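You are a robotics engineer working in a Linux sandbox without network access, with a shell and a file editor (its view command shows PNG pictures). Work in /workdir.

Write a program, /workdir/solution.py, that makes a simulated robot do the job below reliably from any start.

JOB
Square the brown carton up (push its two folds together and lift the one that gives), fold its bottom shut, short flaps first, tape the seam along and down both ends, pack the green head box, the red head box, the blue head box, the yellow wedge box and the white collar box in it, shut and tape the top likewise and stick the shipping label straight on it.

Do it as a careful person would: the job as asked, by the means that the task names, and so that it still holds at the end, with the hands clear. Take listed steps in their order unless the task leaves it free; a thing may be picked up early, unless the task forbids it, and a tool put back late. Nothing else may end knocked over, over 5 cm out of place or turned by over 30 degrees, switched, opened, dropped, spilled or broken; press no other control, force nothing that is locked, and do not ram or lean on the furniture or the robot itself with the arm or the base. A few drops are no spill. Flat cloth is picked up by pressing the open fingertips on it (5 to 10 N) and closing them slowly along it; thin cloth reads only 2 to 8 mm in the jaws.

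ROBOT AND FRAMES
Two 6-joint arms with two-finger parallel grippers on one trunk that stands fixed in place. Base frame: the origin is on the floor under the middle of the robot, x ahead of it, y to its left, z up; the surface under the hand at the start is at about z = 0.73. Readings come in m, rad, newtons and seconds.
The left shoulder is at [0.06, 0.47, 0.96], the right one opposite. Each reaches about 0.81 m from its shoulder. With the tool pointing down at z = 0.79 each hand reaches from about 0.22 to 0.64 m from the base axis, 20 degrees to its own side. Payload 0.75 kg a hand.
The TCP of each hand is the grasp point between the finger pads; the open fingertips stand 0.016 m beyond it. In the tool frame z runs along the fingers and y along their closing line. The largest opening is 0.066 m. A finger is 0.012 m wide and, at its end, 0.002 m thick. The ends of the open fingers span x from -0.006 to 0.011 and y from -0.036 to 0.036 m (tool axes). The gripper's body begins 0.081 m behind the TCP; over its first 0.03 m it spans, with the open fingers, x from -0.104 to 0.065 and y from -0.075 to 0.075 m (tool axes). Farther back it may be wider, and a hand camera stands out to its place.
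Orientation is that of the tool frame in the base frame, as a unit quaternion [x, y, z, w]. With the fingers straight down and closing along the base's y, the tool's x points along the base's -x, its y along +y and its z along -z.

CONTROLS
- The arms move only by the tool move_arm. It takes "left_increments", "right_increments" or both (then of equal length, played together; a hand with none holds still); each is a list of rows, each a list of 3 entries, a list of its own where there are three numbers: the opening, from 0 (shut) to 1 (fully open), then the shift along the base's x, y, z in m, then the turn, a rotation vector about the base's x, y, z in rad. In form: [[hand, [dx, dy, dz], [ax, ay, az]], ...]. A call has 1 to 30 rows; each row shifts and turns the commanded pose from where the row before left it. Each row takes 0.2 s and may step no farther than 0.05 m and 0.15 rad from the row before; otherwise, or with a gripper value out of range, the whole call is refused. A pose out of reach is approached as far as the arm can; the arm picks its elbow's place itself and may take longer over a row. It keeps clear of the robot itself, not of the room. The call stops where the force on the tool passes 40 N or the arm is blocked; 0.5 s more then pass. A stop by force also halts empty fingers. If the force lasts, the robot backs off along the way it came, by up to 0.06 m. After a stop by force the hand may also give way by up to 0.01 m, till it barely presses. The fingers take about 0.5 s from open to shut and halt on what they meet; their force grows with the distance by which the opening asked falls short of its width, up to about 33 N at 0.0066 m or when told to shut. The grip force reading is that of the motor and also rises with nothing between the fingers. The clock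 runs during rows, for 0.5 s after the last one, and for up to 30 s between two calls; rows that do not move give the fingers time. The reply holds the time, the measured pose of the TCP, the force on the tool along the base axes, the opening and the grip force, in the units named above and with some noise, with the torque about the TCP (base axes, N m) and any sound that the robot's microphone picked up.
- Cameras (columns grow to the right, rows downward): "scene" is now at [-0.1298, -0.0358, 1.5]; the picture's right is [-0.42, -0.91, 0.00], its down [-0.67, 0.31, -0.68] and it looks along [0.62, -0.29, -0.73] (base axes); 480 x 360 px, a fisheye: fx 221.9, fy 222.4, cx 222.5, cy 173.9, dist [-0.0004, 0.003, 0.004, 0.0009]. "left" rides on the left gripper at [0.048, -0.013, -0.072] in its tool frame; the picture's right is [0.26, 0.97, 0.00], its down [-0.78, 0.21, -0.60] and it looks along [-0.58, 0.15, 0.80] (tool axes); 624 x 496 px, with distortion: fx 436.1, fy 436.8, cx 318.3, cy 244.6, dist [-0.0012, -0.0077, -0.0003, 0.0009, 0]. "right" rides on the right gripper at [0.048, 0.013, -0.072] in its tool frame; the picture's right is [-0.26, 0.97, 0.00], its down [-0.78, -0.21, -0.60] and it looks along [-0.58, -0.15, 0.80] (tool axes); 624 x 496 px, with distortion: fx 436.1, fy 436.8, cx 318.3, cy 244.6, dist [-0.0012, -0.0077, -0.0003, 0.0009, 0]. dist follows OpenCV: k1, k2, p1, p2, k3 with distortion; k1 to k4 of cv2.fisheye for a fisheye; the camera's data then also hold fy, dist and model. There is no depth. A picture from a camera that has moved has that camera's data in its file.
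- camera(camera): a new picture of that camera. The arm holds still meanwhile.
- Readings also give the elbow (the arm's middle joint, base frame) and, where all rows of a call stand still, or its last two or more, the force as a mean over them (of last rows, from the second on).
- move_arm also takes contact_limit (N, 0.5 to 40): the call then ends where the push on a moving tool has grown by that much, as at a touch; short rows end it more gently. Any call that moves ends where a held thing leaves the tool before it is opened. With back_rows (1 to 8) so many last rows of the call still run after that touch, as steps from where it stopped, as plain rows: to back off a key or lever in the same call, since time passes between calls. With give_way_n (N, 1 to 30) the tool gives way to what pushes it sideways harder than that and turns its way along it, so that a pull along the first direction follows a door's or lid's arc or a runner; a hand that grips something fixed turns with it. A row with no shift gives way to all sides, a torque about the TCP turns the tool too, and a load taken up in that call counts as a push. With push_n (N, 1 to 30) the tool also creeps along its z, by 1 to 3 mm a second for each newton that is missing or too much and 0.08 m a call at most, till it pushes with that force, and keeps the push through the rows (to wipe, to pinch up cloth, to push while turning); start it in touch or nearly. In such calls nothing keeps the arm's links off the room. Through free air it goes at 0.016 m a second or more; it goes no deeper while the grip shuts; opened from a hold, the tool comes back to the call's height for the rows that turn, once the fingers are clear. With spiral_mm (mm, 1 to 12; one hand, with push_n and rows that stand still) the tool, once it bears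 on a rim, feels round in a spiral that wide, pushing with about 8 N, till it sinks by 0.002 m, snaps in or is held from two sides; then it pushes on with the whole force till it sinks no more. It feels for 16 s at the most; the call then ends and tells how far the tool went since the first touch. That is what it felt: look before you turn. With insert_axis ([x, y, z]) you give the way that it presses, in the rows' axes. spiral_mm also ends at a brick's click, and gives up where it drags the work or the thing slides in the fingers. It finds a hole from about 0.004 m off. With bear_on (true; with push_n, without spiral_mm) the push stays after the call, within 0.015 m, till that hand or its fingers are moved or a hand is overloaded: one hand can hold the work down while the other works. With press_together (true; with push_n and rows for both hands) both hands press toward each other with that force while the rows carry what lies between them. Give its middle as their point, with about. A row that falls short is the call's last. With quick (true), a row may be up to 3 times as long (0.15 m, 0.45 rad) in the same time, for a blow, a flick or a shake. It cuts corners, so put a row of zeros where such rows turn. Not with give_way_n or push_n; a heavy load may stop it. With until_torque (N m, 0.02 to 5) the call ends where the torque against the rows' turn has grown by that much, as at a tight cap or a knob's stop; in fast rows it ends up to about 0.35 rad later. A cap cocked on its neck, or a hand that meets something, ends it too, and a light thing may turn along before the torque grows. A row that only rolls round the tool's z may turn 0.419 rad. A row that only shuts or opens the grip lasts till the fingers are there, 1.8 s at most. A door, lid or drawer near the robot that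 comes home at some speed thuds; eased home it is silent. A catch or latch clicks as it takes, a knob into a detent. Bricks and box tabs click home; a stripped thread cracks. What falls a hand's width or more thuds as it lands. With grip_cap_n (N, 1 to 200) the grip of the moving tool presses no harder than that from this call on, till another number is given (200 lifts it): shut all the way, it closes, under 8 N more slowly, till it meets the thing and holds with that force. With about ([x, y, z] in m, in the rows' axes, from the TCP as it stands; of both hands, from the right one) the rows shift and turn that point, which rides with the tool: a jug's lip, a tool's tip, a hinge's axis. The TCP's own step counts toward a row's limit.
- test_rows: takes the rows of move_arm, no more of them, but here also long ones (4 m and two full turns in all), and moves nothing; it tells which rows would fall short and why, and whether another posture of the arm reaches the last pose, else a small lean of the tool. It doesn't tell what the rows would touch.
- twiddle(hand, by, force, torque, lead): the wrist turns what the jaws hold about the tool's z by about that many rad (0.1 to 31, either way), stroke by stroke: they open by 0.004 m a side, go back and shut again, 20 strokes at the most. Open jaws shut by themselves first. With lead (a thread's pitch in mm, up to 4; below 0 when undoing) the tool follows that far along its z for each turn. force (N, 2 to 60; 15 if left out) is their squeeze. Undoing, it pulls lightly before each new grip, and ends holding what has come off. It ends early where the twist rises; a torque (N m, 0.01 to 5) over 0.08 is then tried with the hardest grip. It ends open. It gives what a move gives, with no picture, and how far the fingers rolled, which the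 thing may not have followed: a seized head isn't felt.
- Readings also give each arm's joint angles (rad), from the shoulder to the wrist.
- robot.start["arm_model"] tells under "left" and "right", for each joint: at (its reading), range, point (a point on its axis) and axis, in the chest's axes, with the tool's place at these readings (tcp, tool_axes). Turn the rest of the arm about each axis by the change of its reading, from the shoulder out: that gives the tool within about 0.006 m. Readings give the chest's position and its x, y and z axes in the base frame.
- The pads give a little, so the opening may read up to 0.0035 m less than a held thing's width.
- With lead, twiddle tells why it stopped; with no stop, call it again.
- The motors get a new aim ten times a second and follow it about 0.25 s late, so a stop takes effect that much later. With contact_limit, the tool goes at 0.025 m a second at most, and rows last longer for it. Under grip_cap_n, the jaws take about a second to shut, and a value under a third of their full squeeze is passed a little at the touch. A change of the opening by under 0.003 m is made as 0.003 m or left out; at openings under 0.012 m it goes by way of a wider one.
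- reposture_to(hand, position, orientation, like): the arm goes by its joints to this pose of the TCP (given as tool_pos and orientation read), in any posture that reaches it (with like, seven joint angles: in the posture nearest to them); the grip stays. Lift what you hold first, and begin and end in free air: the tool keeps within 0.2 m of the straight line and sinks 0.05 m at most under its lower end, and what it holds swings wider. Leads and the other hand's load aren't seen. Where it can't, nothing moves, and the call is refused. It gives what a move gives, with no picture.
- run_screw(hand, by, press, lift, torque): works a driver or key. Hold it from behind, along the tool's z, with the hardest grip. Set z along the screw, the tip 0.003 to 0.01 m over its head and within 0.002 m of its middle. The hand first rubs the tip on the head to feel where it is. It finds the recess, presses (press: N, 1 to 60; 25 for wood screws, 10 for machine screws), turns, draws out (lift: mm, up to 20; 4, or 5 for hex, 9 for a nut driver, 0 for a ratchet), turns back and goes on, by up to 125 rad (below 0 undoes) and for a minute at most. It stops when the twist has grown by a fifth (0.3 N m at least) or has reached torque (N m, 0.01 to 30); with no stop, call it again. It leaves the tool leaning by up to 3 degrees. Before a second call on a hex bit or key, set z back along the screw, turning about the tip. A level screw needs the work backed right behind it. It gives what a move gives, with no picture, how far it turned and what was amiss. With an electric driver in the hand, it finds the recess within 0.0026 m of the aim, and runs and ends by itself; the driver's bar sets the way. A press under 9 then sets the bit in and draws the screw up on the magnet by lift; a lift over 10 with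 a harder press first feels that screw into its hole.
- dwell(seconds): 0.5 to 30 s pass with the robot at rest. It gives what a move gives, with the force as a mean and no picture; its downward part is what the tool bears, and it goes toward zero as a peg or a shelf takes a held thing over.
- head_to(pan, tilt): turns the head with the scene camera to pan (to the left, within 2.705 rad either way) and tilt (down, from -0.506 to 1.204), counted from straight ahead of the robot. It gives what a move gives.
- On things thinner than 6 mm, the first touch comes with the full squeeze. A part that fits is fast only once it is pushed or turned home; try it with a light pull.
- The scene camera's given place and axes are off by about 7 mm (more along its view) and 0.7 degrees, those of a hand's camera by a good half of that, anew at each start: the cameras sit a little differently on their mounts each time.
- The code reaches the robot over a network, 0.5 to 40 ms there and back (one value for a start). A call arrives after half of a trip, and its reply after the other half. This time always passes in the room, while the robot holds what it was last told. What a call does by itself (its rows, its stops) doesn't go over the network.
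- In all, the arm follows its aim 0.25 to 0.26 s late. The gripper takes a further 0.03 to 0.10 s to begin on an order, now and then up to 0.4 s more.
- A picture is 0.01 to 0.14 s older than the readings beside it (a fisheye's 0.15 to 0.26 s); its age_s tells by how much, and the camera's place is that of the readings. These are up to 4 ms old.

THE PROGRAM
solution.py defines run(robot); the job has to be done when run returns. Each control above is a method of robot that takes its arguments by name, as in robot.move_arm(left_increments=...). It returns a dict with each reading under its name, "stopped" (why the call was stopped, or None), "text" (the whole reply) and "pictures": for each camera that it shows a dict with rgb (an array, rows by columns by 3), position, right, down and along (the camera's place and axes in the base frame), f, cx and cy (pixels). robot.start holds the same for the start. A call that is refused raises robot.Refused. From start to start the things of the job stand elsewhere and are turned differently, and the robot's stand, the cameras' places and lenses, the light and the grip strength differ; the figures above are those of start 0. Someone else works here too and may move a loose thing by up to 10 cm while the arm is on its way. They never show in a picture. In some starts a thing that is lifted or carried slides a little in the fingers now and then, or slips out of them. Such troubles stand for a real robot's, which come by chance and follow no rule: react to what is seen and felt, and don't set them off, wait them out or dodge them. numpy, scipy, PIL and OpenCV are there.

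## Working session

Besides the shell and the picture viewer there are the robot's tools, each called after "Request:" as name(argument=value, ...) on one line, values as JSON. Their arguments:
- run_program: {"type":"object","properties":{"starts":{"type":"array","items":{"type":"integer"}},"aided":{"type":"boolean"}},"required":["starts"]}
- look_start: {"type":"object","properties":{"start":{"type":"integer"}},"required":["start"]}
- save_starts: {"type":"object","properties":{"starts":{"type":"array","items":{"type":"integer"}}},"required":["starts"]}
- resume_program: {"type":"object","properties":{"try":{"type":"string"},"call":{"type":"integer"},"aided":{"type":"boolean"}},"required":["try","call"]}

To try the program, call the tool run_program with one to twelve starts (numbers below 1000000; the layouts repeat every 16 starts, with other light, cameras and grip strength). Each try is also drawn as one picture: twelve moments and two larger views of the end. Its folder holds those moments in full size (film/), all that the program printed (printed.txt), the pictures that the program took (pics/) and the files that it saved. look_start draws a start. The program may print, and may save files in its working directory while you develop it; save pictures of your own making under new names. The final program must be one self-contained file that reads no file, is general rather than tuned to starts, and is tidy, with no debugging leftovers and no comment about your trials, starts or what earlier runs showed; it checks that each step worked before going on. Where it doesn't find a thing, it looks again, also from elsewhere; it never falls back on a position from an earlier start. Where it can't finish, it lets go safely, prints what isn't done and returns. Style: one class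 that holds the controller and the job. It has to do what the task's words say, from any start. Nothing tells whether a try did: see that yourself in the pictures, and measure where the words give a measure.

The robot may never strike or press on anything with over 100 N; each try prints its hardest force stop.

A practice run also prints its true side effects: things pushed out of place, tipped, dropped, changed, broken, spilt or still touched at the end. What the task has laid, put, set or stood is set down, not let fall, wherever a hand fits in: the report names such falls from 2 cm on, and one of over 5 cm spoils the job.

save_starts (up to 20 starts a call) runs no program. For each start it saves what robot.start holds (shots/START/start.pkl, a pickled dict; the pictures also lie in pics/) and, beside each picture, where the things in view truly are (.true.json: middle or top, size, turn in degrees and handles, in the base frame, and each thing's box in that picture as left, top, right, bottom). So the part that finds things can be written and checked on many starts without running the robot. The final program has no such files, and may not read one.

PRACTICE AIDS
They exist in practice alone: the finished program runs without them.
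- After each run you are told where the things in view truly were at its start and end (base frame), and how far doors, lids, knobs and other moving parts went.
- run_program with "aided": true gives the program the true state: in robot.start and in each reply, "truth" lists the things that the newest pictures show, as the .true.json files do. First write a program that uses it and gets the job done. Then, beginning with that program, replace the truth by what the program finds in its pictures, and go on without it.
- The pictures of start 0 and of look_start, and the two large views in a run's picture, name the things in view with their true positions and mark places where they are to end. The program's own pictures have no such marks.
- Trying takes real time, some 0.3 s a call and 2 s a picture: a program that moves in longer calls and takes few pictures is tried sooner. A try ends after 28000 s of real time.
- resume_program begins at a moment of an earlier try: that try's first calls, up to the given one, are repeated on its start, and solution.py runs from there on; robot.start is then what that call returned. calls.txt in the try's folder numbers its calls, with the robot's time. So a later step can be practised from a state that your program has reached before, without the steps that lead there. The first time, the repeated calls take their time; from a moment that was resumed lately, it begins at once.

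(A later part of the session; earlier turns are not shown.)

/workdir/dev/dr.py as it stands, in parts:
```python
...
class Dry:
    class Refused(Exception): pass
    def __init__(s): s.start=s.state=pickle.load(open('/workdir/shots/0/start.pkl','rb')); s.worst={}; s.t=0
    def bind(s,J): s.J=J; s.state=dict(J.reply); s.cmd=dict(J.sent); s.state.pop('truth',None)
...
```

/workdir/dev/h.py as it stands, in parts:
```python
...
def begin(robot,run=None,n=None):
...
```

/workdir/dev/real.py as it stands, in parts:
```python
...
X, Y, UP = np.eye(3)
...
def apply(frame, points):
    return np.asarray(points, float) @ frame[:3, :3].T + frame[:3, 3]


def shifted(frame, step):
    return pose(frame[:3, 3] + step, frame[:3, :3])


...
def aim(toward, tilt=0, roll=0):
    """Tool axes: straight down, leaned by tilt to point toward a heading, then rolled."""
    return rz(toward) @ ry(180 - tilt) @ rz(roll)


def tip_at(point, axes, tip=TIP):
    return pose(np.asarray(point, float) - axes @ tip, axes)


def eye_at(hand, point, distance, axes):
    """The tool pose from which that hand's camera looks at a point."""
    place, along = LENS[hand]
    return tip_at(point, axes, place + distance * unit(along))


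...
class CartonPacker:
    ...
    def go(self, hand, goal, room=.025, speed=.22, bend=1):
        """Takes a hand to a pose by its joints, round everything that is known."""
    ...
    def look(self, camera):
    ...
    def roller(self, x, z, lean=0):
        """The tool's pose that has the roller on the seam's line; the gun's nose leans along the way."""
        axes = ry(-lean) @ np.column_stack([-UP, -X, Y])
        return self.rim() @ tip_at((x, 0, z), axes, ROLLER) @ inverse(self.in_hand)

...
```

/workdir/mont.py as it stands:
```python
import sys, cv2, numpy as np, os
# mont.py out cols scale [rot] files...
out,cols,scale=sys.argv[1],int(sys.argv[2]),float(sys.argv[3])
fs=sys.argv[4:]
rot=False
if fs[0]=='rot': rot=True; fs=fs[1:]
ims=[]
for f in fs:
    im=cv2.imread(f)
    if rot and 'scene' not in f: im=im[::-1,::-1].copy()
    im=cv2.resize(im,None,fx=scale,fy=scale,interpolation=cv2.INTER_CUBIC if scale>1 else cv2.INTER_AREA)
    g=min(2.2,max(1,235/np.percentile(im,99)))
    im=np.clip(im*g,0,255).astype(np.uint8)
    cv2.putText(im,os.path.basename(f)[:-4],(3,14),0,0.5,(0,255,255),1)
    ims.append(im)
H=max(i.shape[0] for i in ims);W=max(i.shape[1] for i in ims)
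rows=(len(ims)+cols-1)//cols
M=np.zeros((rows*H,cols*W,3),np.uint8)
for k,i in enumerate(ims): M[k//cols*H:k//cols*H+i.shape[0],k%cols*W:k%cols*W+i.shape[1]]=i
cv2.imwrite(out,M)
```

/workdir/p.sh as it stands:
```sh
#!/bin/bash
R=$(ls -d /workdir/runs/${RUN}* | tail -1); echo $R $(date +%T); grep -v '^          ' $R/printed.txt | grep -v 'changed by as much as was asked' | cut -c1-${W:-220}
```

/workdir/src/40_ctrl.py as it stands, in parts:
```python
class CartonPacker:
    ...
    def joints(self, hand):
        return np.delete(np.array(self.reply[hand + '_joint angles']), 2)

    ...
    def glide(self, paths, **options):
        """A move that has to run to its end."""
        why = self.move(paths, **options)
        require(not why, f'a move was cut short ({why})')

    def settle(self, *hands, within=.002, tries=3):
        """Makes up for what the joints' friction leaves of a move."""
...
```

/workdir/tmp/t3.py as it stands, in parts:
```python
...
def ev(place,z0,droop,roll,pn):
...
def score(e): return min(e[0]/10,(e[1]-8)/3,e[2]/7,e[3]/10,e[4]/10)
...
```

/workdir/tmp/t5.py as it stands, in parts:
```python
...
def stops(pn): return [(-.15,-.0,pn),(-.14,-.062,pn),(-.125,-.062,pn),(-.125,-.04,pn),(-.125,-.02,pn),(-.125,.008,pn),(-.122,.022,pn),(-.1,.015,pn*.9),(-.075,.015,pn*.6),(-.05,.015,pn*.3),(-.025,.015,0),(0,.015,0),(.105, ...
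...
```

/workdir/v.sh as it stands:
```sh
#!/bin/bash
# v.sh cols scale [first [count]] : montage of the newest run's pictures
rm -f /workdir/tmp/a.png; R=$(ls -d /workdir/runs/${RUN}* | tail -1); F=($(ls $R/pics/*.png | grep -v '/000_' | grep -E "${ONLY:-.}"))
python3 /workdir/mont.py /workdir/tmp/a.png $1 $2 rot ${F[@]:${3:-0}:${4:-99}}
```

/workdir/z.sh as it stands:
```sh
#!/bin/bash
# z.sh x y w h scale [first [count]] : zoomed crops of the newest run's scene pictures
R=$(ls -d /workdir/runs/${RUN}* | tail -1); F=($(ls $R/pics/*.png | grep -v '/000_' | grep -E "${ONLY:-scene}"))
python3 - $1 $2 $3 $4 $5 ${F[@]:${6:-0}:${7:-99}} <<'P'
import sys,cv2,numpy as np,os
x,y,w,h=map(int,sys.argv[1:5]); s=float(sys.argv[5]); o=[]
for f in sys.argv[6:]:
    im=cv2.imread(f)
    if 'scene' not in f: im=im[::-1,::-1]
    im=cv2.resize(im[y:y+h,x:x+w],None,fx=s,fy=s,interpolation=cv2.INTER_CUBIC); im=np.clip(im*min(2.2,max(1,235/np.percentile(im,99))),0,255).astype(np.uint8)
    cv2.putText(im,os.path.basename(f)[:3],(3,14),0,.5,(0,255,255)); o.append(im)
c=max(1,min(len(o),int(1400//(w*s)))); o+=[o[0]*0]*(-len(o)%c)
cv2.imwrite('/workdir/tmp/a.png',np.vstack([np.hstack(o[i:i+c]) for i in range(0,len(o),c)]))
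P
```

```bash
cd /workdir; W=260 ./p.sh | sed 's/L([^R]*R(/R(/'; ./v.sh 3 0.9 2
```

```text
/workdir/runs/069_start1 15:34:03
235 refind gun right True 302 -529 1 err 0,0,-1
239 gripped R(356 -528 738) e(0 -1 -1) F(-1 0 4) w22 | roller(-338 -173 -143) psi90 ax(0 -0 100) est-true(2 14 -83) held(53 -1 -4 a0 -10 1)
240 swung R(397 -518 832) e(-0 0 -1) F(-0 -1 -7) w22 | roller(-330 -204 -132) psi8 ax(3 -46 89) est-true(-1 3 -1) held(47 -0 -5 a0 -37 -0)
== gun @241 t=398.9 real=21
243 see gun roller(-155 -6 18) psi-4 ax(-2 100 -2) est-true(-0 0 -1) held(50 -0 -4 a1 -37 -0) in hand -5 -0 -2 -0 -27 -0
== gun seen @244 t=410.5 real=42
248 (-0.14, -0.062, -4) R(359 -373 1022) e(2 0 6) F(0 -1 -2) w22 | roller(-139 -6 -55) psi-4 ax(-2 100 -2) est-true(-0 1 -1) held(50 0 -4 a1 -38 -0)
250 (-0.125, -0.062, -4) R(352 -351 1018) e(-2 7 1) F(-1 -7 -6) w24 | roller(-128 1 -62) psi-8 ax(1 100 -0) est-true(18 2 2) held(49 3 -4 a-3 -38 -6)
   [252] heard rip
252 (-0.125, 0.008, -4) R(351 -349 1088) e(-3 9 1) F(1 -3 -5) w24 | roller(-124 3 8) psi-7 ax(-7 100 0) est-true(17 1 3) held(48 2 -5 a1 -38 -7)
253 (-0.1, 0.022, -4) R(349 -334 1100) e(-1 -1 -1) F(-1 -2 -7) w22 | roller(-105 -5 19) psi-5 ax(-1 100 -3) est-true(5 7 2) held(47 -0 -5 a0 -39 -2)
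   [254] heard rip
254 (-0.1, 0.015, -4) R(351 -334 1099) e(1 -1 5) F(3 -0 13) w22 | roller(-104 -3 16) psi-5 ax(-4 100 -2) est-true(4 -1 4) held(45 0 -5 a2 -38 -2)
   [255] heard rip, rip
255 (-0.01, 0.015) R(338 -260 1095) e(2 -3 4) F(0 -4 6) w22 | roller(-14 3 16) psi-1 ax(-2 100 2) est-true(1 -5 2) held(46 0 -5 a1 -36 -1)
== half @258 t=432.8 real=87
   [259] heard rip, rip, rip
259 (0.105, 0.015, -20) R(309 -88 1095) e(3 -5 3) F(-0 -5 5) w22 | roller(98 7 17) psi-21 ax(1 100 3) est-true(2 -8 1) held(47 0 -7 a0 -35 -1)
260 (0.136, -0.008, -38) R(292 -2 1055) e(0 -2 3) F(0 -6 -5) w22 | roller(137 8 -5) psi-37 ax(3 100 2) est-true(1 -7 -1) held(49 -2 -7 a-0 -36 0)
== over @261 t=442.0 real=105
262 (0.125, -0.01, -40) R(293 -8 1048) e(0 -2 1) F(-0 8 -2) w23 | roller(130 8 -13) psi-37 ax(6 100 0) est-true(-10 -7 6) held(47 -4 -7 a-1 -35 5)
263 (0.125, -0.066, -48) R(295 9 978) e(6 -5 1) F(-0 4 -2) w24 | roller(129 4 -73) psi-43 ax(5 100 0) est-true(-12 -6 11) held(46 -4 -7 a0 -36 6)
264 (0.125, -0.07, -38) R(291 -8 994) e(-3 3 4) F(-1 16 -0) w24 | roller(144 7 -73) psi-32 ax(4 100 0) est-true(-16 -9 9) held(47 -3 -7 a0 -35 7)
265 (0.125, -0.07, -28) R(296 -32 1015) e(-3 6 13) F(-1 16 5) w24 | roller(159 5 -64) psi-19 ax(5 100 -0) est-true(-25 -10 6) held(48 -3 -7 a-0 -34 9)
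266 (0.125, -0.07, -18) R(305 -63 1029) e(1 6 20) F(0 14 10) w25 | roller(172 3 -50) psi-6 ax(10 99 3) est-true(-37 -15 -0) held(49 -1 -6 a-2 -31 13)
267 (0.15, 0.04, -15) R(300 -52 1115) e(-1 1 -4) F(0 0 -7) w23 | roller(162 -2 35) psi-12 ax(6 100 -2) est-true(-10 2 1) held(48 -2 -6 a-2 -38 4)
== taped @268 t=456.0 real=133
   [269] heard snap
272 laid R(389 -651 742) e(6 -1 3) F(1 -0 -1) w22 | roller(-500 -176 -145) psi-82 ax(-2 -2 100) est-true(1 18 -75) held(48 -1 -2 a-1 -12 -0)
277 see 0.93 true(310 -221 854 h100 c88 t0) b[? 97 ? ?] err(-1 0 -0 h0) est c95 [53 92 53 92]
== end @281 t=489.0 real=181
```

View /workdir/tmp/a.png

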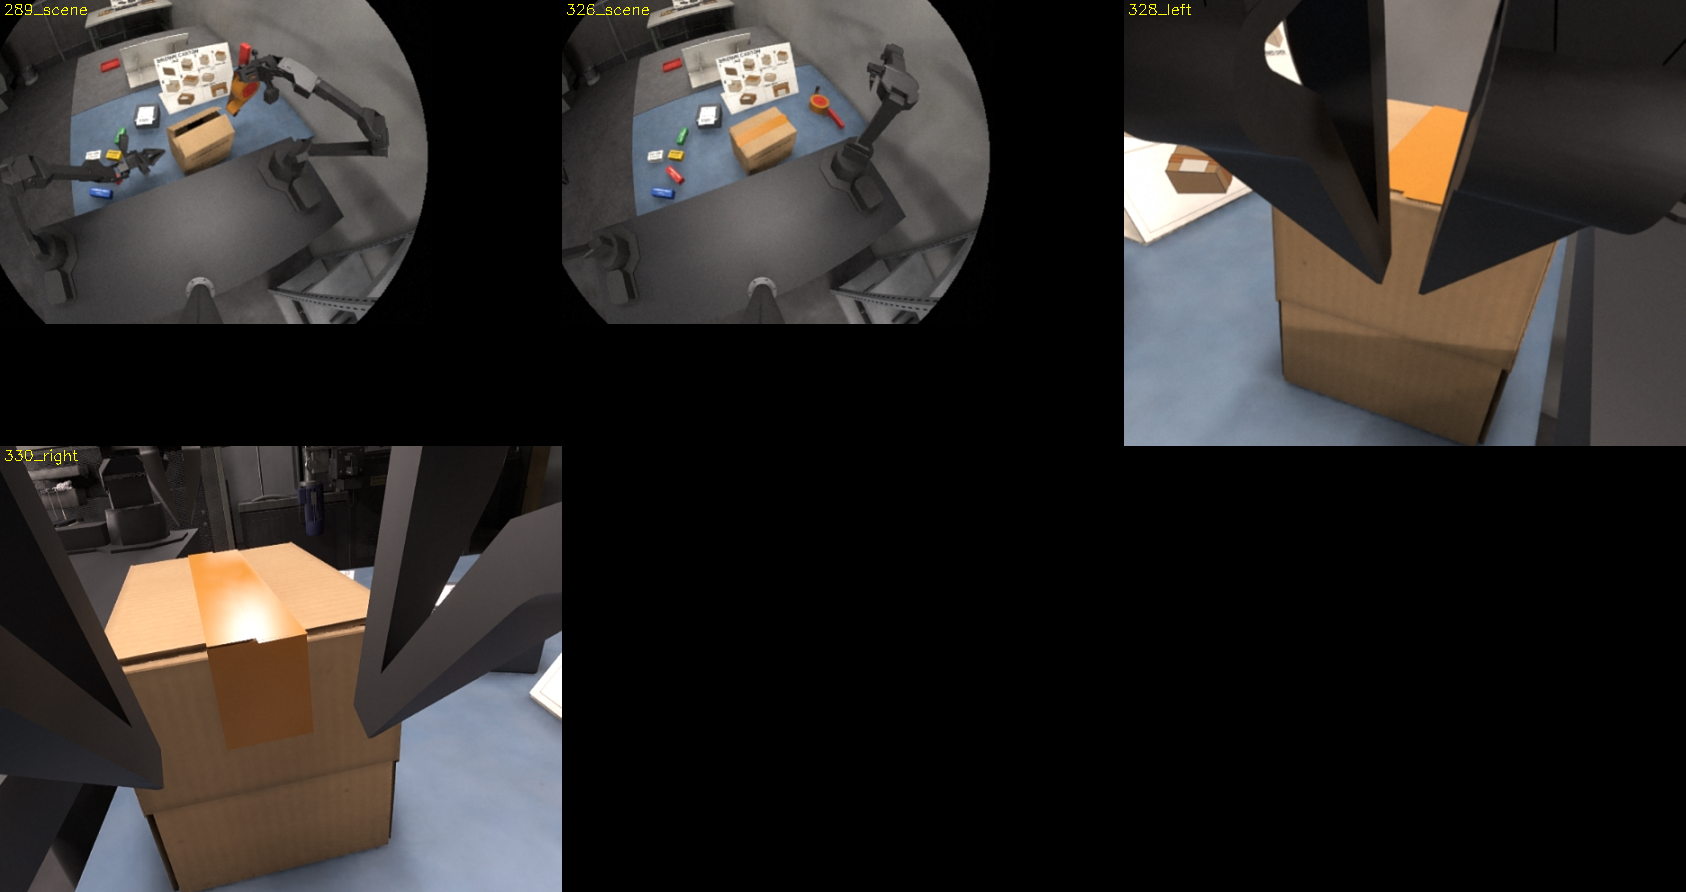

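```bash
cd /workdir; ls runs/050*/pics runs/051*/pics runs/052*/pics | tr '\n' ' '; python3 - <<'P'
import cv2,numpy as np,glob
a=cv2.imread('runs/069_start1/pics/328_left.png')[::-1,::-1][80:380,140:520]
fs=sorted(glob.glob('runs/050*/pics/*.png'))[-4:]
print(fs)
o=[cv2.resize(a,(760,600),interpolation=cv2.INTER_CUBIC)]
for f in fs[1:]:
    i=cv2.imread(f)
    i=i[80:230,120:310] if 'scene' in f else i[::-1,::-1]
    o.append(cv2.resize(i,(760,600),interpolation=cv2.INTER_CUBIC))
cv2.imwrite('tmp/a.png',np.vstack([np.hstack(o[:2]),np.hstack(o[2:])]))
P
```

```text
runs/050_start0/pics: 276_scene.json 276_scene.png 287_scene.json 287_scene.png 289_right.json 289_right.png 303_right.json 303_right.png 307_scene.json 307_scene.png 309_scene.json 309_scene.png 310_right.json 310_right.png 314_scene.json 314_scene.png 320_scene.json 320_scene.png 323_scene.json 323_scene.png 331_scene.json 331_scene.png 332_left.json 332_left.png 336_scene.json 336_scene.png 337_left.json 337_left.png 339_scene.json 339_scene.png 341_scene.json 341_scene.png 343_scene.json 343_scene.png 344_left.json 344_left.png 346_scene.json 346_scene.png 347_left.json 347_left.png  runs/051_start0/pics: 350_left.json 350_left.png 355_left.json 355_left.png  runs/052_start0/pics: 293_scene.json 293_scene.png 298_scene.json 298_scene.png 306_scene.json 306_scene.png 320_scene.json 320_scene.png 322_scene.json 322_scene.png 332_scene.json 332_scene.png 341_left.json 341_left.png 346_left.json 346_left.png 347_scene.json 347_scene.png 354_scene.json 354_scene.png 362_left.json 362_left.png 367_left.json 367_left.png 368_scene.json 368_scene.png 377_scene.json 377_scene.png 385_left.json 385_left.png 390_left.json 390_left.png 391_scene.json 391_scene.png ['runs/050_start0/pics/343_scene.png', 'runs/050_start0/pics/344_left.png',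 'runs/050_start0/pics/346_scene.png', 'runs/050_start0/pics/347_left.png']
```

View /workdir/tmp/a.png

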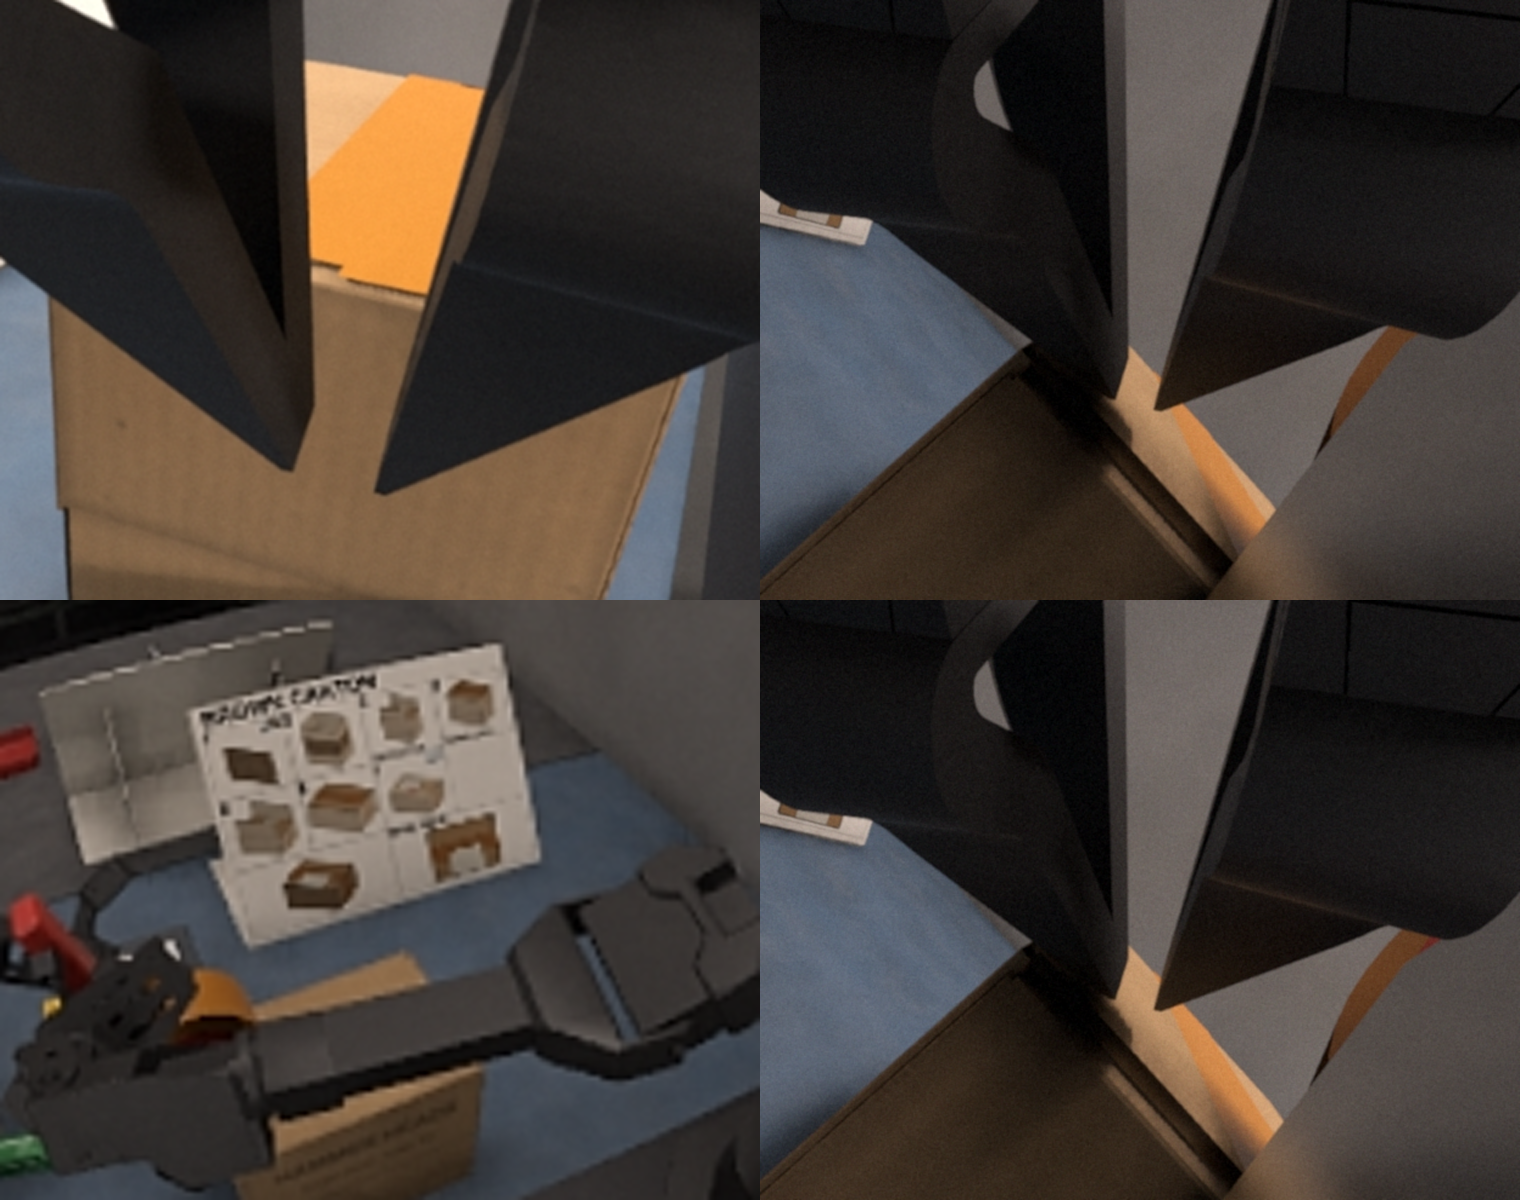

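```bash
cd /workdir; cat > dev/x.py <<'P'
from h import *
def run(robot):
    R,J,mark,rep=begin(robot,'069_start1',244)
    rim=J.rim(); along=rim[:3,0]; lean=-4
    both=lambda z,x=.07: rim@tip_at((x,0,z),aim(180,45))
    def roll(*stops,push=0*UP):
        J.glide({'right':[J.roller(*s) for s in stops]},speed=.04,push={'right':push}); rep(str(stops[-1]),['right'])
    J.glide({'left':both(.07,.095)}); J.settle('left',tries=2); J.glide({'left':both(.004,.095)},speed=.04,push={'left':-UP*13})
    roll((-.14,-.062,lean)); J.settle('right'); roll((-.125,-.062,lean),push=along*8); roll((-.125,.008,lean),push=along*6)
    roll((-.122,.022,lean),(-.1,.022,lean)); J.settle('right'); roll((-.1,.015,lean),push=-UP*8); mark('top')
    for x,l in ((-.085,10),(-.07,20),(-.05,25),(-.03,30),(-.01,35),(.01,40),(.03,45),(.05,50)):
        roll((x,.015,l),push=-UP*8)
        if l>=30: J.look('left')
    roll((.05,.015,58),push=-UP*8); J.look('left')
    roll((.05,.015,66),push=-UP*8); J.look('left')
    roll((.05,.05,40)); J.look('left'); J.look('scene')
P
python3 dev/dr.py
```

```text
Traceback (most recent call last):
  File "/workdir/dev/dr.py", line 41, in <module>
    with contextlib.redirect_stdout(b): x.run(D)
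                                        ~~~~~^^^
  File "/workdir/dev/x.py", line 9, in run
    roll((-.14,-.062,lean)); J.settle('right'); roll((-.125,-.062,lean),push=along*8); roll((-.125,.008,lean),push=along*6)
    ~~~~^^^^^^^^^^^^^^^^^^^
  File "/workdir/dev/x.py", line 7, in roll
    J.glide({'right':[J.roller(*s) for s in stops]},speed=.04,push={'right':push}); rep(str(stops[-1]),['right'])
    ~~~~~~~^^^^^^^^^^^^^^^^^^^^^^^^^^^^^^^^^^^^^^^^^^^^^^^^^^^^^^^^^^^^^^^^^^^^^^^
  File "/workdir/dev/real.py", line 732, in glide
    why = self.move(paths, **options)
  File "/workdir/dev/real.py", line 725, in move
    why = self.play(rows, **options)
  File "/workdir/dev/real.py", line 673, in play
    self.reply = self.robot.move_arm(**{hand + '_increments': r for hand, r in rows.items()}, **options)
                 ~~~~~~~~~~~~~~~~~~~^^^^^^^^^^^^^^^^^^^^^^^^^^^^^^^^^^^^^^^^^^^^^^^^^^^^^^^^^^^^^^^^^^^^
  File "/workdir/dev/h.py", line 14, in call
    r=fn(**kw); s.n+=1
  File "/workdir/dev/dr.py", line 24, in move_arm
    s.put(h,T,q); s.state[h+'_width']=max(g*.066,s.between(h) if g==0 else 0)
                                                 ~~~~~~~~~^^^
  File "/workdir/dev/dr.py", line 28, in between
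    if len(J.load[h]): return s.last
                              ^^^^^^
AttributeError: 'Dry' object has no attribute 'last'
```

```bash
cd /workdir; sed -i "s/s.worst={}; s.t=0/s.worst={}; s.t=0; s.last=.022/" dev/dr.py; python3 dev/dr.py
```

```text
tight  right -0.04 [  16.  -43.  138.    8.   32. -177.]Traceback (most recent call last):
  File "/workdir/dev/dr.py", line 41, in <module>
    with contextlib.redirect_stdout(b): x.run(D)
                                        ~~~~~^^^
  File "/workdir/dev/x.py", line 12, in run
    roll((x,.015,l),push=-UP*8)
    ~~~~^^^^^^^^^^^^^^^^^^^^^^^
  File "/workdir/dev/x.py", line 7, in roll
    J.glide({'right':[J.roller(*s) for s in stops]},speed=.04,push={'right':push}); rep(str(stops[-1]),['right'])
    ~~~~~~~^^^^^^^^^^^^^^^^^^^^^^^^^^^^^^^^^^^^^^^^^^^^^^^^^^^^^^^^^^^^^^^^^^^^^^^
  File "/workdir/dev/real.py", line 732, in glide
    why = self.move(paths, **options)
  File "/workdir/dev/real.py", line 725, in move
    why = self.play(rows, **options)
  File "/workdir/dev/real.py", line 673, in play
    self.reply = self.robot.move_arm(**{hand + '_increments': r for hand, r in rows.items()}, **options)
                 ~~~~~~~~~~~~~~~~~~~^^^^^^^^^^^^^^^^^^^^^^^^^^^^^^^^^^^^^^^^^^^^^^^^^^^^^^^^^^^^^^^^^^^^
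  File "/workdir/dev/h.py", line 14, in call
    r=fn(**kw); s.n+=1
  File "/workdir/dev/dr.py", line 20, in move_arm
    assert q is not None and margin(q)>-.05,('DRY out of reach',where,h,i,T[:3,3],None if q is None else np.degrees(q).round())
           ^^^^^^^^^^^^^^^^^^^^^^^^^^^^^^^^
AssertionError: ('DRY out of reach', '', 'right', 2, array([ 0.342, -0.38 ,  1.074]), array([  11.,  -43.,  139.,   19.,   32., -187.]))
```

```bash
cd /workdir/tmp; cat > t6.py <<'P'
from t3 import *
import t3
def job(a):
    z0,roll,pn,pf=a
    t3.stops=lambda pn:[(-.15,-.0,pn),(-.14,-.062,pn),(-.125,-.062,pn),(-.125,-.03,pn),(-.125,.008,pn),(-.1,.015,pn*.9),(-.05,.015,min(pn*.3,pn)),(0,.015,-10),(.105,.015,-30),(.135,.0,pf*.8),(.125,-.02,pf),(.125,-.065,pf)]
    res=sorted(((score(ev((x,y,h),z0,37.5,roll,pn)),x,y,h) for x in (.29,.32,.35,.38,.42) for y in (-.32,-.28,-.24,-.2,-.16) for h in range(96,150,6)),reverse=True)
    return '\n'.join(f"{z0} roll{roll} near{pn} far{pf} {np.round(b,3)} {np.round(ev(b[1:],z0,37.5,roll,pn))}" for b in res[:1])
if __name__=='__main__':
 from multiprocessing import Pool
 for r in Pool(2).map(job,[(z0,roll,pn,pf) for z0 in (.902,.828) for roll,pn in ((0,-6),(180,-6),(180,20)) for pf in (-60,-75,-90)]): print(r)
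 for pf in range(-45,-95,-5):
    t3.stops=lambda pn:[(.125,-.02,pf),(.125,-.065,pf)]; print(pf,np.round(ev((.309,-.219,100),.902,37.5,0,0)))
P
python3 t6.py; ls ../shots/0/pics ../start0/pics; ls /workdir/tmp/*leaf* /workdir/*leaf* 2>/dev/null
```

```text
0.902 roll0 near-6 far-60 [  2.094   0.29   -0.24  102.   ] [28. 30. 15. 43. 37. 43.]
0.902 roll0 near-6 far-75 [ -0.094   0.29   -0.24  102.   ] [-1. 30. 15. 43. 21. 43.]
0.902 roll0 near-6 far-90 [ -2.504   0.29   -0.24  102.   ] [-25.  30.  13.  43.  32.  43.]
0.902 roll180 near-6 far-60 [  4.378   0.42   -0.16  132.   ] [104.  22.  68.  74.  44.  43.]
0.902 roll180 near-6 far-75 [  2.368   0.42   -0.2   120.   ] [49. 15. 58. 47. 24. 43.]
0.902 roll180 near-6 far-90 [ -0.54   0.42  -0.24 114.  ] [30. 15. 53.  9. -5. 42.]
0.902 roll180 near20 far-60 [  4.689   0.42   -0.2   120.   ] [72. 31. 67. 47. 58. 43.]
0.902 roll180 near20 far-75 [  2.368   0.42   -0.2   120.   ] [49. 31. 67. 47. 24. 43.]
0.902 roll180 near20 far-90 [ -0.54   0.42  -0.24 114.  ] [30. 30. 61.  9. -5. 42.]
0.828 roll0 near-6 far-60 [  0.37   0.35  -0.24 102.  ] [33. 10. 19.  4. 16. 43.]
0.828 roll0 near-6 far-75 [ -1.995   0.32   -0.2   108.   ] [-20.  13.  27.  80.  33.  43.]
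0.828 roll0 near-6 far-90 [ -3.037   0.35   -0.16  120.   ] [-30.   4.   3. 121.  -4.  43.]
0.828 roll180 near-6 far-60 [  1.164   0.42   -0.24  120.   ] [120.  13.  49.  20.  12.  43.]
0.828 roll180 near-6 far-75 [ -0.675   0.42   -0.24  114.   ] [47.  7. 45.  9. -7. 43.]
0.828 roll180 near-6 far-90 [ -2.305   0.35   -0.2   114.   ] [-23.   4.  11.  86.  25.  43.]
0.828 roll180 near20 far-60 [  1.9    0.42  -0.2  114.  ] [46. 14. 54. 36. 32. 43.]
0.828 roll180 near20 far-75 [ -0.675   0.42   -0.24  114.   ] [47. 18. 52.  9. -7. 43.]
0.828 roll180 near20 far-90 [ -2.265   0.38   -0.2   114.   ] [-23.  13.  45.  65.  25.  43.]
-45 [37. 96. 46. 38. 58. 36.]
-50 [ 24. 100.  40.  38.  54.  43.]
-55 [ 11. 103.  34.  38.  52.  52.]
-60 [ -1. 107.  26.  38.  52.  57.]
-65 [-12. 111.  23.  38.  51.  73.]
-70 [ -22.  999.  999.   38. 9000. 9000.]
-75 [ -30.  999.  999.   38. 9000. 9000.]
-80 [ -39.  999.  999.   38. 9000. 9000.]
-85 [ -47.  999.  999.   38. 9000. 9000.]
-90 [ -54.  999.  999.   38. 9000. 9000.]
../shots/0/pics:
000_left.json
000_left.png
000_left.true.json
000_right.json
000_right.png
000_right.true.json
000_scene.json
000_scene.png
000_scene.true.json

../start0/pics:
000_left.json
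000_left.png
000_right.json
000_right.png
000_scene.json
000_scene.png
```

```bash
cd /workdir; cat > dev/x.py <<'P'
from h import *
def run(robot):
    R,J,mark,rep=begin(robot,'069_start1',258)
    def roll(*stops,push=0*UP):
        J.glide({'right':[J.roller(*s) for s in stops]},speed=.04,push={'right':push}); rep(str(stops[-1]),['right']); print('#',f(J.joints('right'),57.3))
    for x,l in ((.01,12),(.025,20),(.04,25),(.055,30),(.07,35),(.085,40),(.1,43)):
        roll((x,.015,l),push=-UP*8)
    roll((.1,.04,30)); J.look('scene'); roll((.08,.14,0)); roll((-.05,.14,0)); J.look('scene')
P
python3 dev/dr.py
```

```text
dry ok 17.0
# 53 -34 131 -42 42 -115
# 46 -36 136 -35 32 -118
# 44 -37 139 -31 26 -118
# 42 -37 141 -27 20 -119
# 40 -37 145 -21 13 -121
# 38 -35 148 -11 6 -127
# 40 -34 149 -33 2 -102
# 54 -32 134 -42 29 -98
# 73 -12 87 -48 78 -122
# 53 -31 102 -37 69 -140
tight  right -0.07 [  40.  -33.  150.  -34.    2. -103.]
```

```bash
cd /workdir; sed -i 's/((.01,12),(.025,20),(.04,25),(.055,30),(.07,35),(.085,40),(.1,43))/((.0,12),(.015,20),(.035,25),(.055,30),(.075,34),(.095,37))/; s/roll((.1,.04,30))/roll((.095,.04,25))/' dev/x.py; python3 dev/dr.py | tail -3
```

```text
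# 57 -30 130 -44 36 -99
# 73 -12 87 -48 78 -122
# 53 -31 102 -37 69 -140
```

Request:
resume_program(try="069_start1", call=258, aided=true)

```text
start 1: the program ran to its end; ended at 450 s after 11 calls; force stops 0; side effects: order carton back bottom is still touched; order gun is still touched; picture: runs/070_start1/film.png
truly, at the start (base frame, m): brown carton middle [0.399, -0.112, 0.732], turned -81.0 degrees; green head box middle [0.565, 0.11, 0.745], turned -137.0 degrees; brown carton inside top [0.357, -0.118, 0.808], turned -81.0 degrees; red head box middle [0.257, 0.096, 0.746], turned 177.0 degrees; blue head box middle [0.283, 0.256, 0.747], turned -116.0 degrees; yellow wedge box middle [0.432, 0.091, 0.745], turned -81.0 degrees; white collar box middle [0.49, 0.265, 0.744], turned -105.0 degrees; shipping label middle [0.575, -0.041, 0.805], turned -110.0 degrees; brown carton back wall middle [0.423, -0.26, 0.741], turned to 178.0 degrees (shut 90.0, open 0.0); brown carton back bottom flap middle [0.338, -0.273, 0.741], turned to 0.0 degrees (shut 90.0, open 0.0); brown carton front bottom flap middle [0.314, -0.125, 0.732], turned to 0.0 degrees (shut 90.0, open 0.0); brown carton left wall middle [0.393, -0.077, 0.738], turned to 2.0 degrees (shut 90.0, open 0.0); brown carton left bottom flap middle [0.312, -0.09, 0.738], turned to 0.0 degrees (shut 90.0, open 0.0); brown carton back top flap middle [0.508, -0.246, 0.741], turned to 0.0 degrees (shut 90.0, open 0.0); brown carton front top flap middle [0.484, -0.098, 0.732], turned to 0.0 degrees (shut 90.0, open 0.0); brown carton left top flap middle [0.475, -0.064, 0.738], turned to 0.0 degrees (shut 90.0, open 0.0)
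truly, at the end (base frame, m): brown carton middle [0.235, -0.229, 0.854], turned -80.0 degrees; green head box middle [0.551, 0.11, 0.745], turned 150.0 degrees; brown carton inside top [0.311, -0.216, 0.896], turned -80.0 degrees; red head box middle [0.349, 0.185, 0.746], turned -150.0 degrees; blue head box middle [0.283, 0.256, 0.747], turned -116.0 degrees; yellow wedge box middle [0.448, 0.16, 0.745], turned -120.0 degrees; white collar box middle [0.49, 0.265, 0.744], turned -105.0 degrees; shipping label middle [0.575, -0.041, 0.805], turned -110.0 degrees; red tape gun middle [0.327, -0.316, 1.182], turned 68.0 degrees; brown carton left bottom flap middle [0.297, -0.147, 0.895], turned to 95.3 degrees (shut 90.0, open 0.0); brown carton left wall middle [0.292, -0.109, 0.854], turned to 87.4 degrees (shut 90.0, open 0.0); brown carton back bottom flap middle [0.35, -0.216, 0.902], turned to 90.5 degrees (shut 90.0, open 0.0); brown carton back wall middle [0.388, -0.209, 0.854], turned to 92.6 degrees (shut 90.0, open 0.0); brown carton front bottom flap middle [0.273, -0.223, 0.902], turned to 90.4 degrees (shut 90.0, open 0.0); brown carton left top flap middle [0.292, -0.109, 0.771], turned to 0.0 degrees (shut 90.0, open 0.0); brown carton right bottom flap middle [0.326, -0.292, 0.893], turned to 97.1 degrees (shut 90.0, open 0.0)
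truly, parts that move: brown carton back wall turns from 90 (shut) to 0 (open) degrees: 178 at the start, 92.6 to 178 on the way, 92.6 at the end; brown carton back bottom flap turns from 90 (shut) to 0 (open) degrees: 0 at the start, 0 to 90.5 on the way, 90.5 at the end; brown carton front bottom flap turns from 90 (shut) to 0 (open) degrees: 0 at the start, 0 to 90.5 on the way, 90.4 at the end; brown carton left wall turns from 90 (shut) to 0 (open) degrees: 2 at the start, 2 to 87.4 on the way, 87.4 at the end; brown carton left bottom flap turns from 90 (shut) to 0 (open) degrees: 0 at the start, 0 to 95.4 on the way, 95.3 at the end; brown carton back top flap turns from 90 (shut) to 0 (open) degrees: 0 at the start, 0 to 0 on the way, 0 at the end; brown carton front top flap turns from 90 (shut) to 0 (open) degrees: 0 at the start, -1.4 to 0.8 on the way, -1.4 at the end; brown carton left top flap turns from 90 (shut) to 0 (open) degrees: 0 at the start, 0 to 0 on the way, 0 at the end
 psi29 ax(-2 100 3) est-true(-0 -14 1) held(48 -1 -5 a0 -33 -0)
# 40 -38 141 -28 20 -120
   [263] heard rip
263 (0.075, 0.015, 34) R(343 -275 1047) e(5 -11 3) F(1 -7 10) w22 | roller(63 10 16) psi34 ax(-4 100 3) est-true(-1 -16 -1) held(48 -1 -6 a2 -33 -0)
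# 41 -37 143 -32 16 -111
   [264] heard rip
264 (0.095, 0.015, 37) R(337 -258 1030) e(1 -7 -7) F(1 -3 5) w23 | roller(95 12 16) psi40 ax(-6 100 0) est-true(-8 -11 -10) held(48 -2 -6 a5 -35 3)
# 44 -34 145 -43 13 -95
265 (0.095, 0.04, 25) R(329 -223 1087) e(-1 0 -0) F(-2 -3 -7) w22 | roller(99 6 42) psi26 ax(-5 100 -2) est-true(-2 -3 -2) held(49 1 -5 a3 -37 -1)
# 57 -30 129 -45 36 -99
   [267] heard snap
267 (0.08, 0.14, 0) R(321 -171 1217) e(-0 -2 1) F(0 -4 -9) w22 | roller(79 6 142) psi0 ax(-7 100 0) est-true(1 -3 -1) held(50 -0 -6 a4 -38 -2)
# 72 -12 86 -48 78 -122
268 (-0.05, 0.14, 0) R(343 -295 1218) e(-0 1 1) F(1 3 -1) w22 | roller(-48 2 142) psi0 ax(-1 100 0) est-true(0 1 -1) held(49 -1 -4 a1 -38 -0)
# 53 -30 101 -37 69 -140
                                                                                                                                                                                                                                                                                                                                                                                                                                                                                                                                                                                                                                                                                                                                                                                                                                                                                                                                                                                                                                                                                                                                                                                                                                                                                                                                                                                                                                                                                                                                                            .
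```

```bash
cd /workdir; W=260 ./p.sh | grep -v '^#'; ./z.sh 130 60 160 140 4
```

```text
/workdir/runs/070_start1 15:41:05
   [259] heard rip
259 (0.0, 0.015, 12) R(340 -284 1082) e(-1 -1 1) F(2 1 6) w22 | roller(5 10 15) psi14 ax(-5 100 2) est-true(-4 -10 1) held(46 -0 -6 a3 -35 0)
260 (0.015, 0.015, 20) R(344 -295 1071) e(2 -6 1) F(0 -2 8) w22 | roller(14 5 16) psi21 ax(2 100 3) est-true(-8 -6 -2) held(46 -0 -5 a-0 -35 3)
261 (0.035, 0.015, 25) R(348 -295 1068) e(6 -12 6) F(3 -6 12) w22 | roller(18 4 16) psi23 ax(2 100 5) est-true(1 -12 2) held(48 -1 -5 a-2 -33 0)
   [262] heard rip
262 (0.055, 0.015, 30) R(345 -285 1058) e(5 -10 5) F(-0 -7 12) w22 | roller(42 7 17) psi29 ax(-2 100 3) est-true(-0 -14 1) held(48 -1 -5 a0 -33 -0)
   [263] heard rip
263 (0.075, 0.015, 34) R(343 -275 1047) e(5 -11 3) F(1 -7 10) w22 | roller(63 10 16) psi34 ax(-4 100 3) est-true(-1 -16 -1) held(48 -1 -6 a2 -33 -0)
   [264] heard rip
264 (0.095, 0.015, 37) R(337 -258 1030) e(1 -7 -7) F(1 -3 5) w23 | roller(95 12 16) psi40 ax(-6 100 0) est-true(-8 -11 -10) held(48 -2 -6 a5 -35 3)
265 (0.095, 0.04, 25) R(329 -223 1087) e(-1 0 -0) F(-2 -3 -7) w22 | roller(99 6 42) psi26 ax(-5 100 -2) est-true(-2 -3 -2) held(49 1 -5 a3 -37 -1)
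   [267] heard snap
267 (0.08, 0.14, 0) R(321 -171 1217) e(-0 -2 1) F(0 -4 -9) w22 | roller(79 6 142) psi0 ax(-7 100 0) est-true(1 -3 -1) held(50 -0 -6 a4 -38 -2)
268 (-0.05, 0.14, 0) R(343 -295 1218) e(-0 1 1) F(1 3 -1) w22 | roller(-48 2 142) psi0 ax(-1 100 0) est-true(0 1 -1) held(49 -1 -4 a1 -38 -0)
```

View /workdir/tmp/a.png

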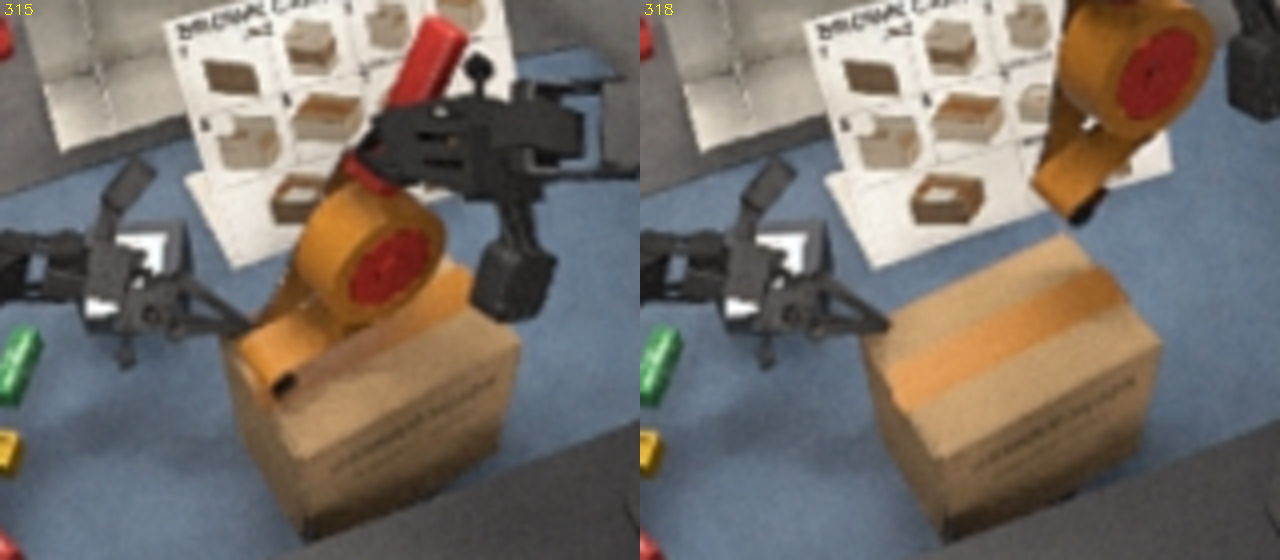

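```bash
cd /workdir; cat > dev/x.py <<'P'
from h import *
def run(robot):
    R,J,mark,rep=begin(robot,'069_start1',258)
    along=J.rim()[:3,0]
    def roll(*stops,push=0*UP):
        J.glide({'right':[J.roller(*s) for s in stops]},speed=.04,push={'right':push}); rep(str(stops[-1]),['right'])
    roll((.105,.015,-25),push=-UP*7)
    roll((.125,.02,-35),(.134,.005,-50),(.134,-.006,-56)); J.settle('right'); rep('over',['right']); mark('over')
    roll((.126,-.008,-56),push=-along*5)
    for z in (-.025,-.045,-.062): roll((.126,z,-56),push=-along*5)
    roll((.15,-.06,-50)); J.look('scene'); roll((.165,-.085,-45)); roll((.175,-.1,-40)); roll((.17,.04,-15)); roll((.08,.1,0)); 
    W=J.rim(); J.grip['left']=1; J.glide({'left':shifted(J.goal['left'],UP*.06)}); J.go('right',J.roller(-.155,.08,-4))
    J.go('left',eye_at('left',apply(W,(.11,0,-.02)),.2,W[:3,:3]@aim(180,25))); J.look('left')
P
python3 dev/dr.py | tail -3
```

```text
tight  right -0.0 [  88.   52.   31.  -72.  108. -149.]Traceback (most recent call last):
  File "/workdir/dev/dr.py", line 41, in <module>
    with contextlib.redirect_stdout(b): x.run(D)
                                        ~~~~~^^^
  File "/workdir/dev/x.py", line 8, in run
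    roll((.125,.02,-35),(.134,.005,-50),(.134,-.006,-56)); J.settle('right'); rep('over',['right']); mark('over')
    ~~~~^^^^^^^^^^^^^^^^^^^^^^^^^^^^^^^^^^^^^^^^^^^^^^^^^
  File "/workdir/dev/x.py", line 6, in roll
    J.glide({'right':[J.roller(*s) for s in stops]},speed=.04,push={'right':push}); rep(str(stops[-1]),['right'])
    ~~~~~~~^^^^^^^^^^^^^^^^^^^^^^^^^^^^^^^^^^^^^^^^^^^^^^^^^^^^^^^^^^^^^^^^^^^^^^^
  File "/workdir/dev/real.py", line 732, in glide
    why = self.move(paths, **options)
  File "/workdir/dev/real.py", line 725, in move
    why = self.play(rows, **options)
  File "/workdir/dev/real.py", line 673, in play
    self.reply = self.robot.move_arm(**{hand + '_increments': r for hand, r in rows.items()}, **options)
                 ~~~~~~~~~~~~~~~~~~~^^^^^^^^^^^^^^^^^^^^^^^^^^^^^^^^^^^^^^^^^^^^^^^^^^^^^^^^^^^^^^^^^^^^
  File "/workdir/dev/h.py", line 14, in call
    r=fn(**kw); s.n+=1
  File "/workdir/dev/dr.py", line 20, in move_arm
    assert q is not None and margin(q)>-.05,('DRY out of reach',where,h,i,T[:3,3],None if q is None else np.degrees(q).round())
           ^^^^^^^^^^^^^^^^^^^^^^^^^^^^^^^^
AssertionError: ('DRY out of reach', '', 'right', 16, array([0.262, 0.041, 1.059]), array([  88.,   55.,   28.,  -73.,  109., -151.]))
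```

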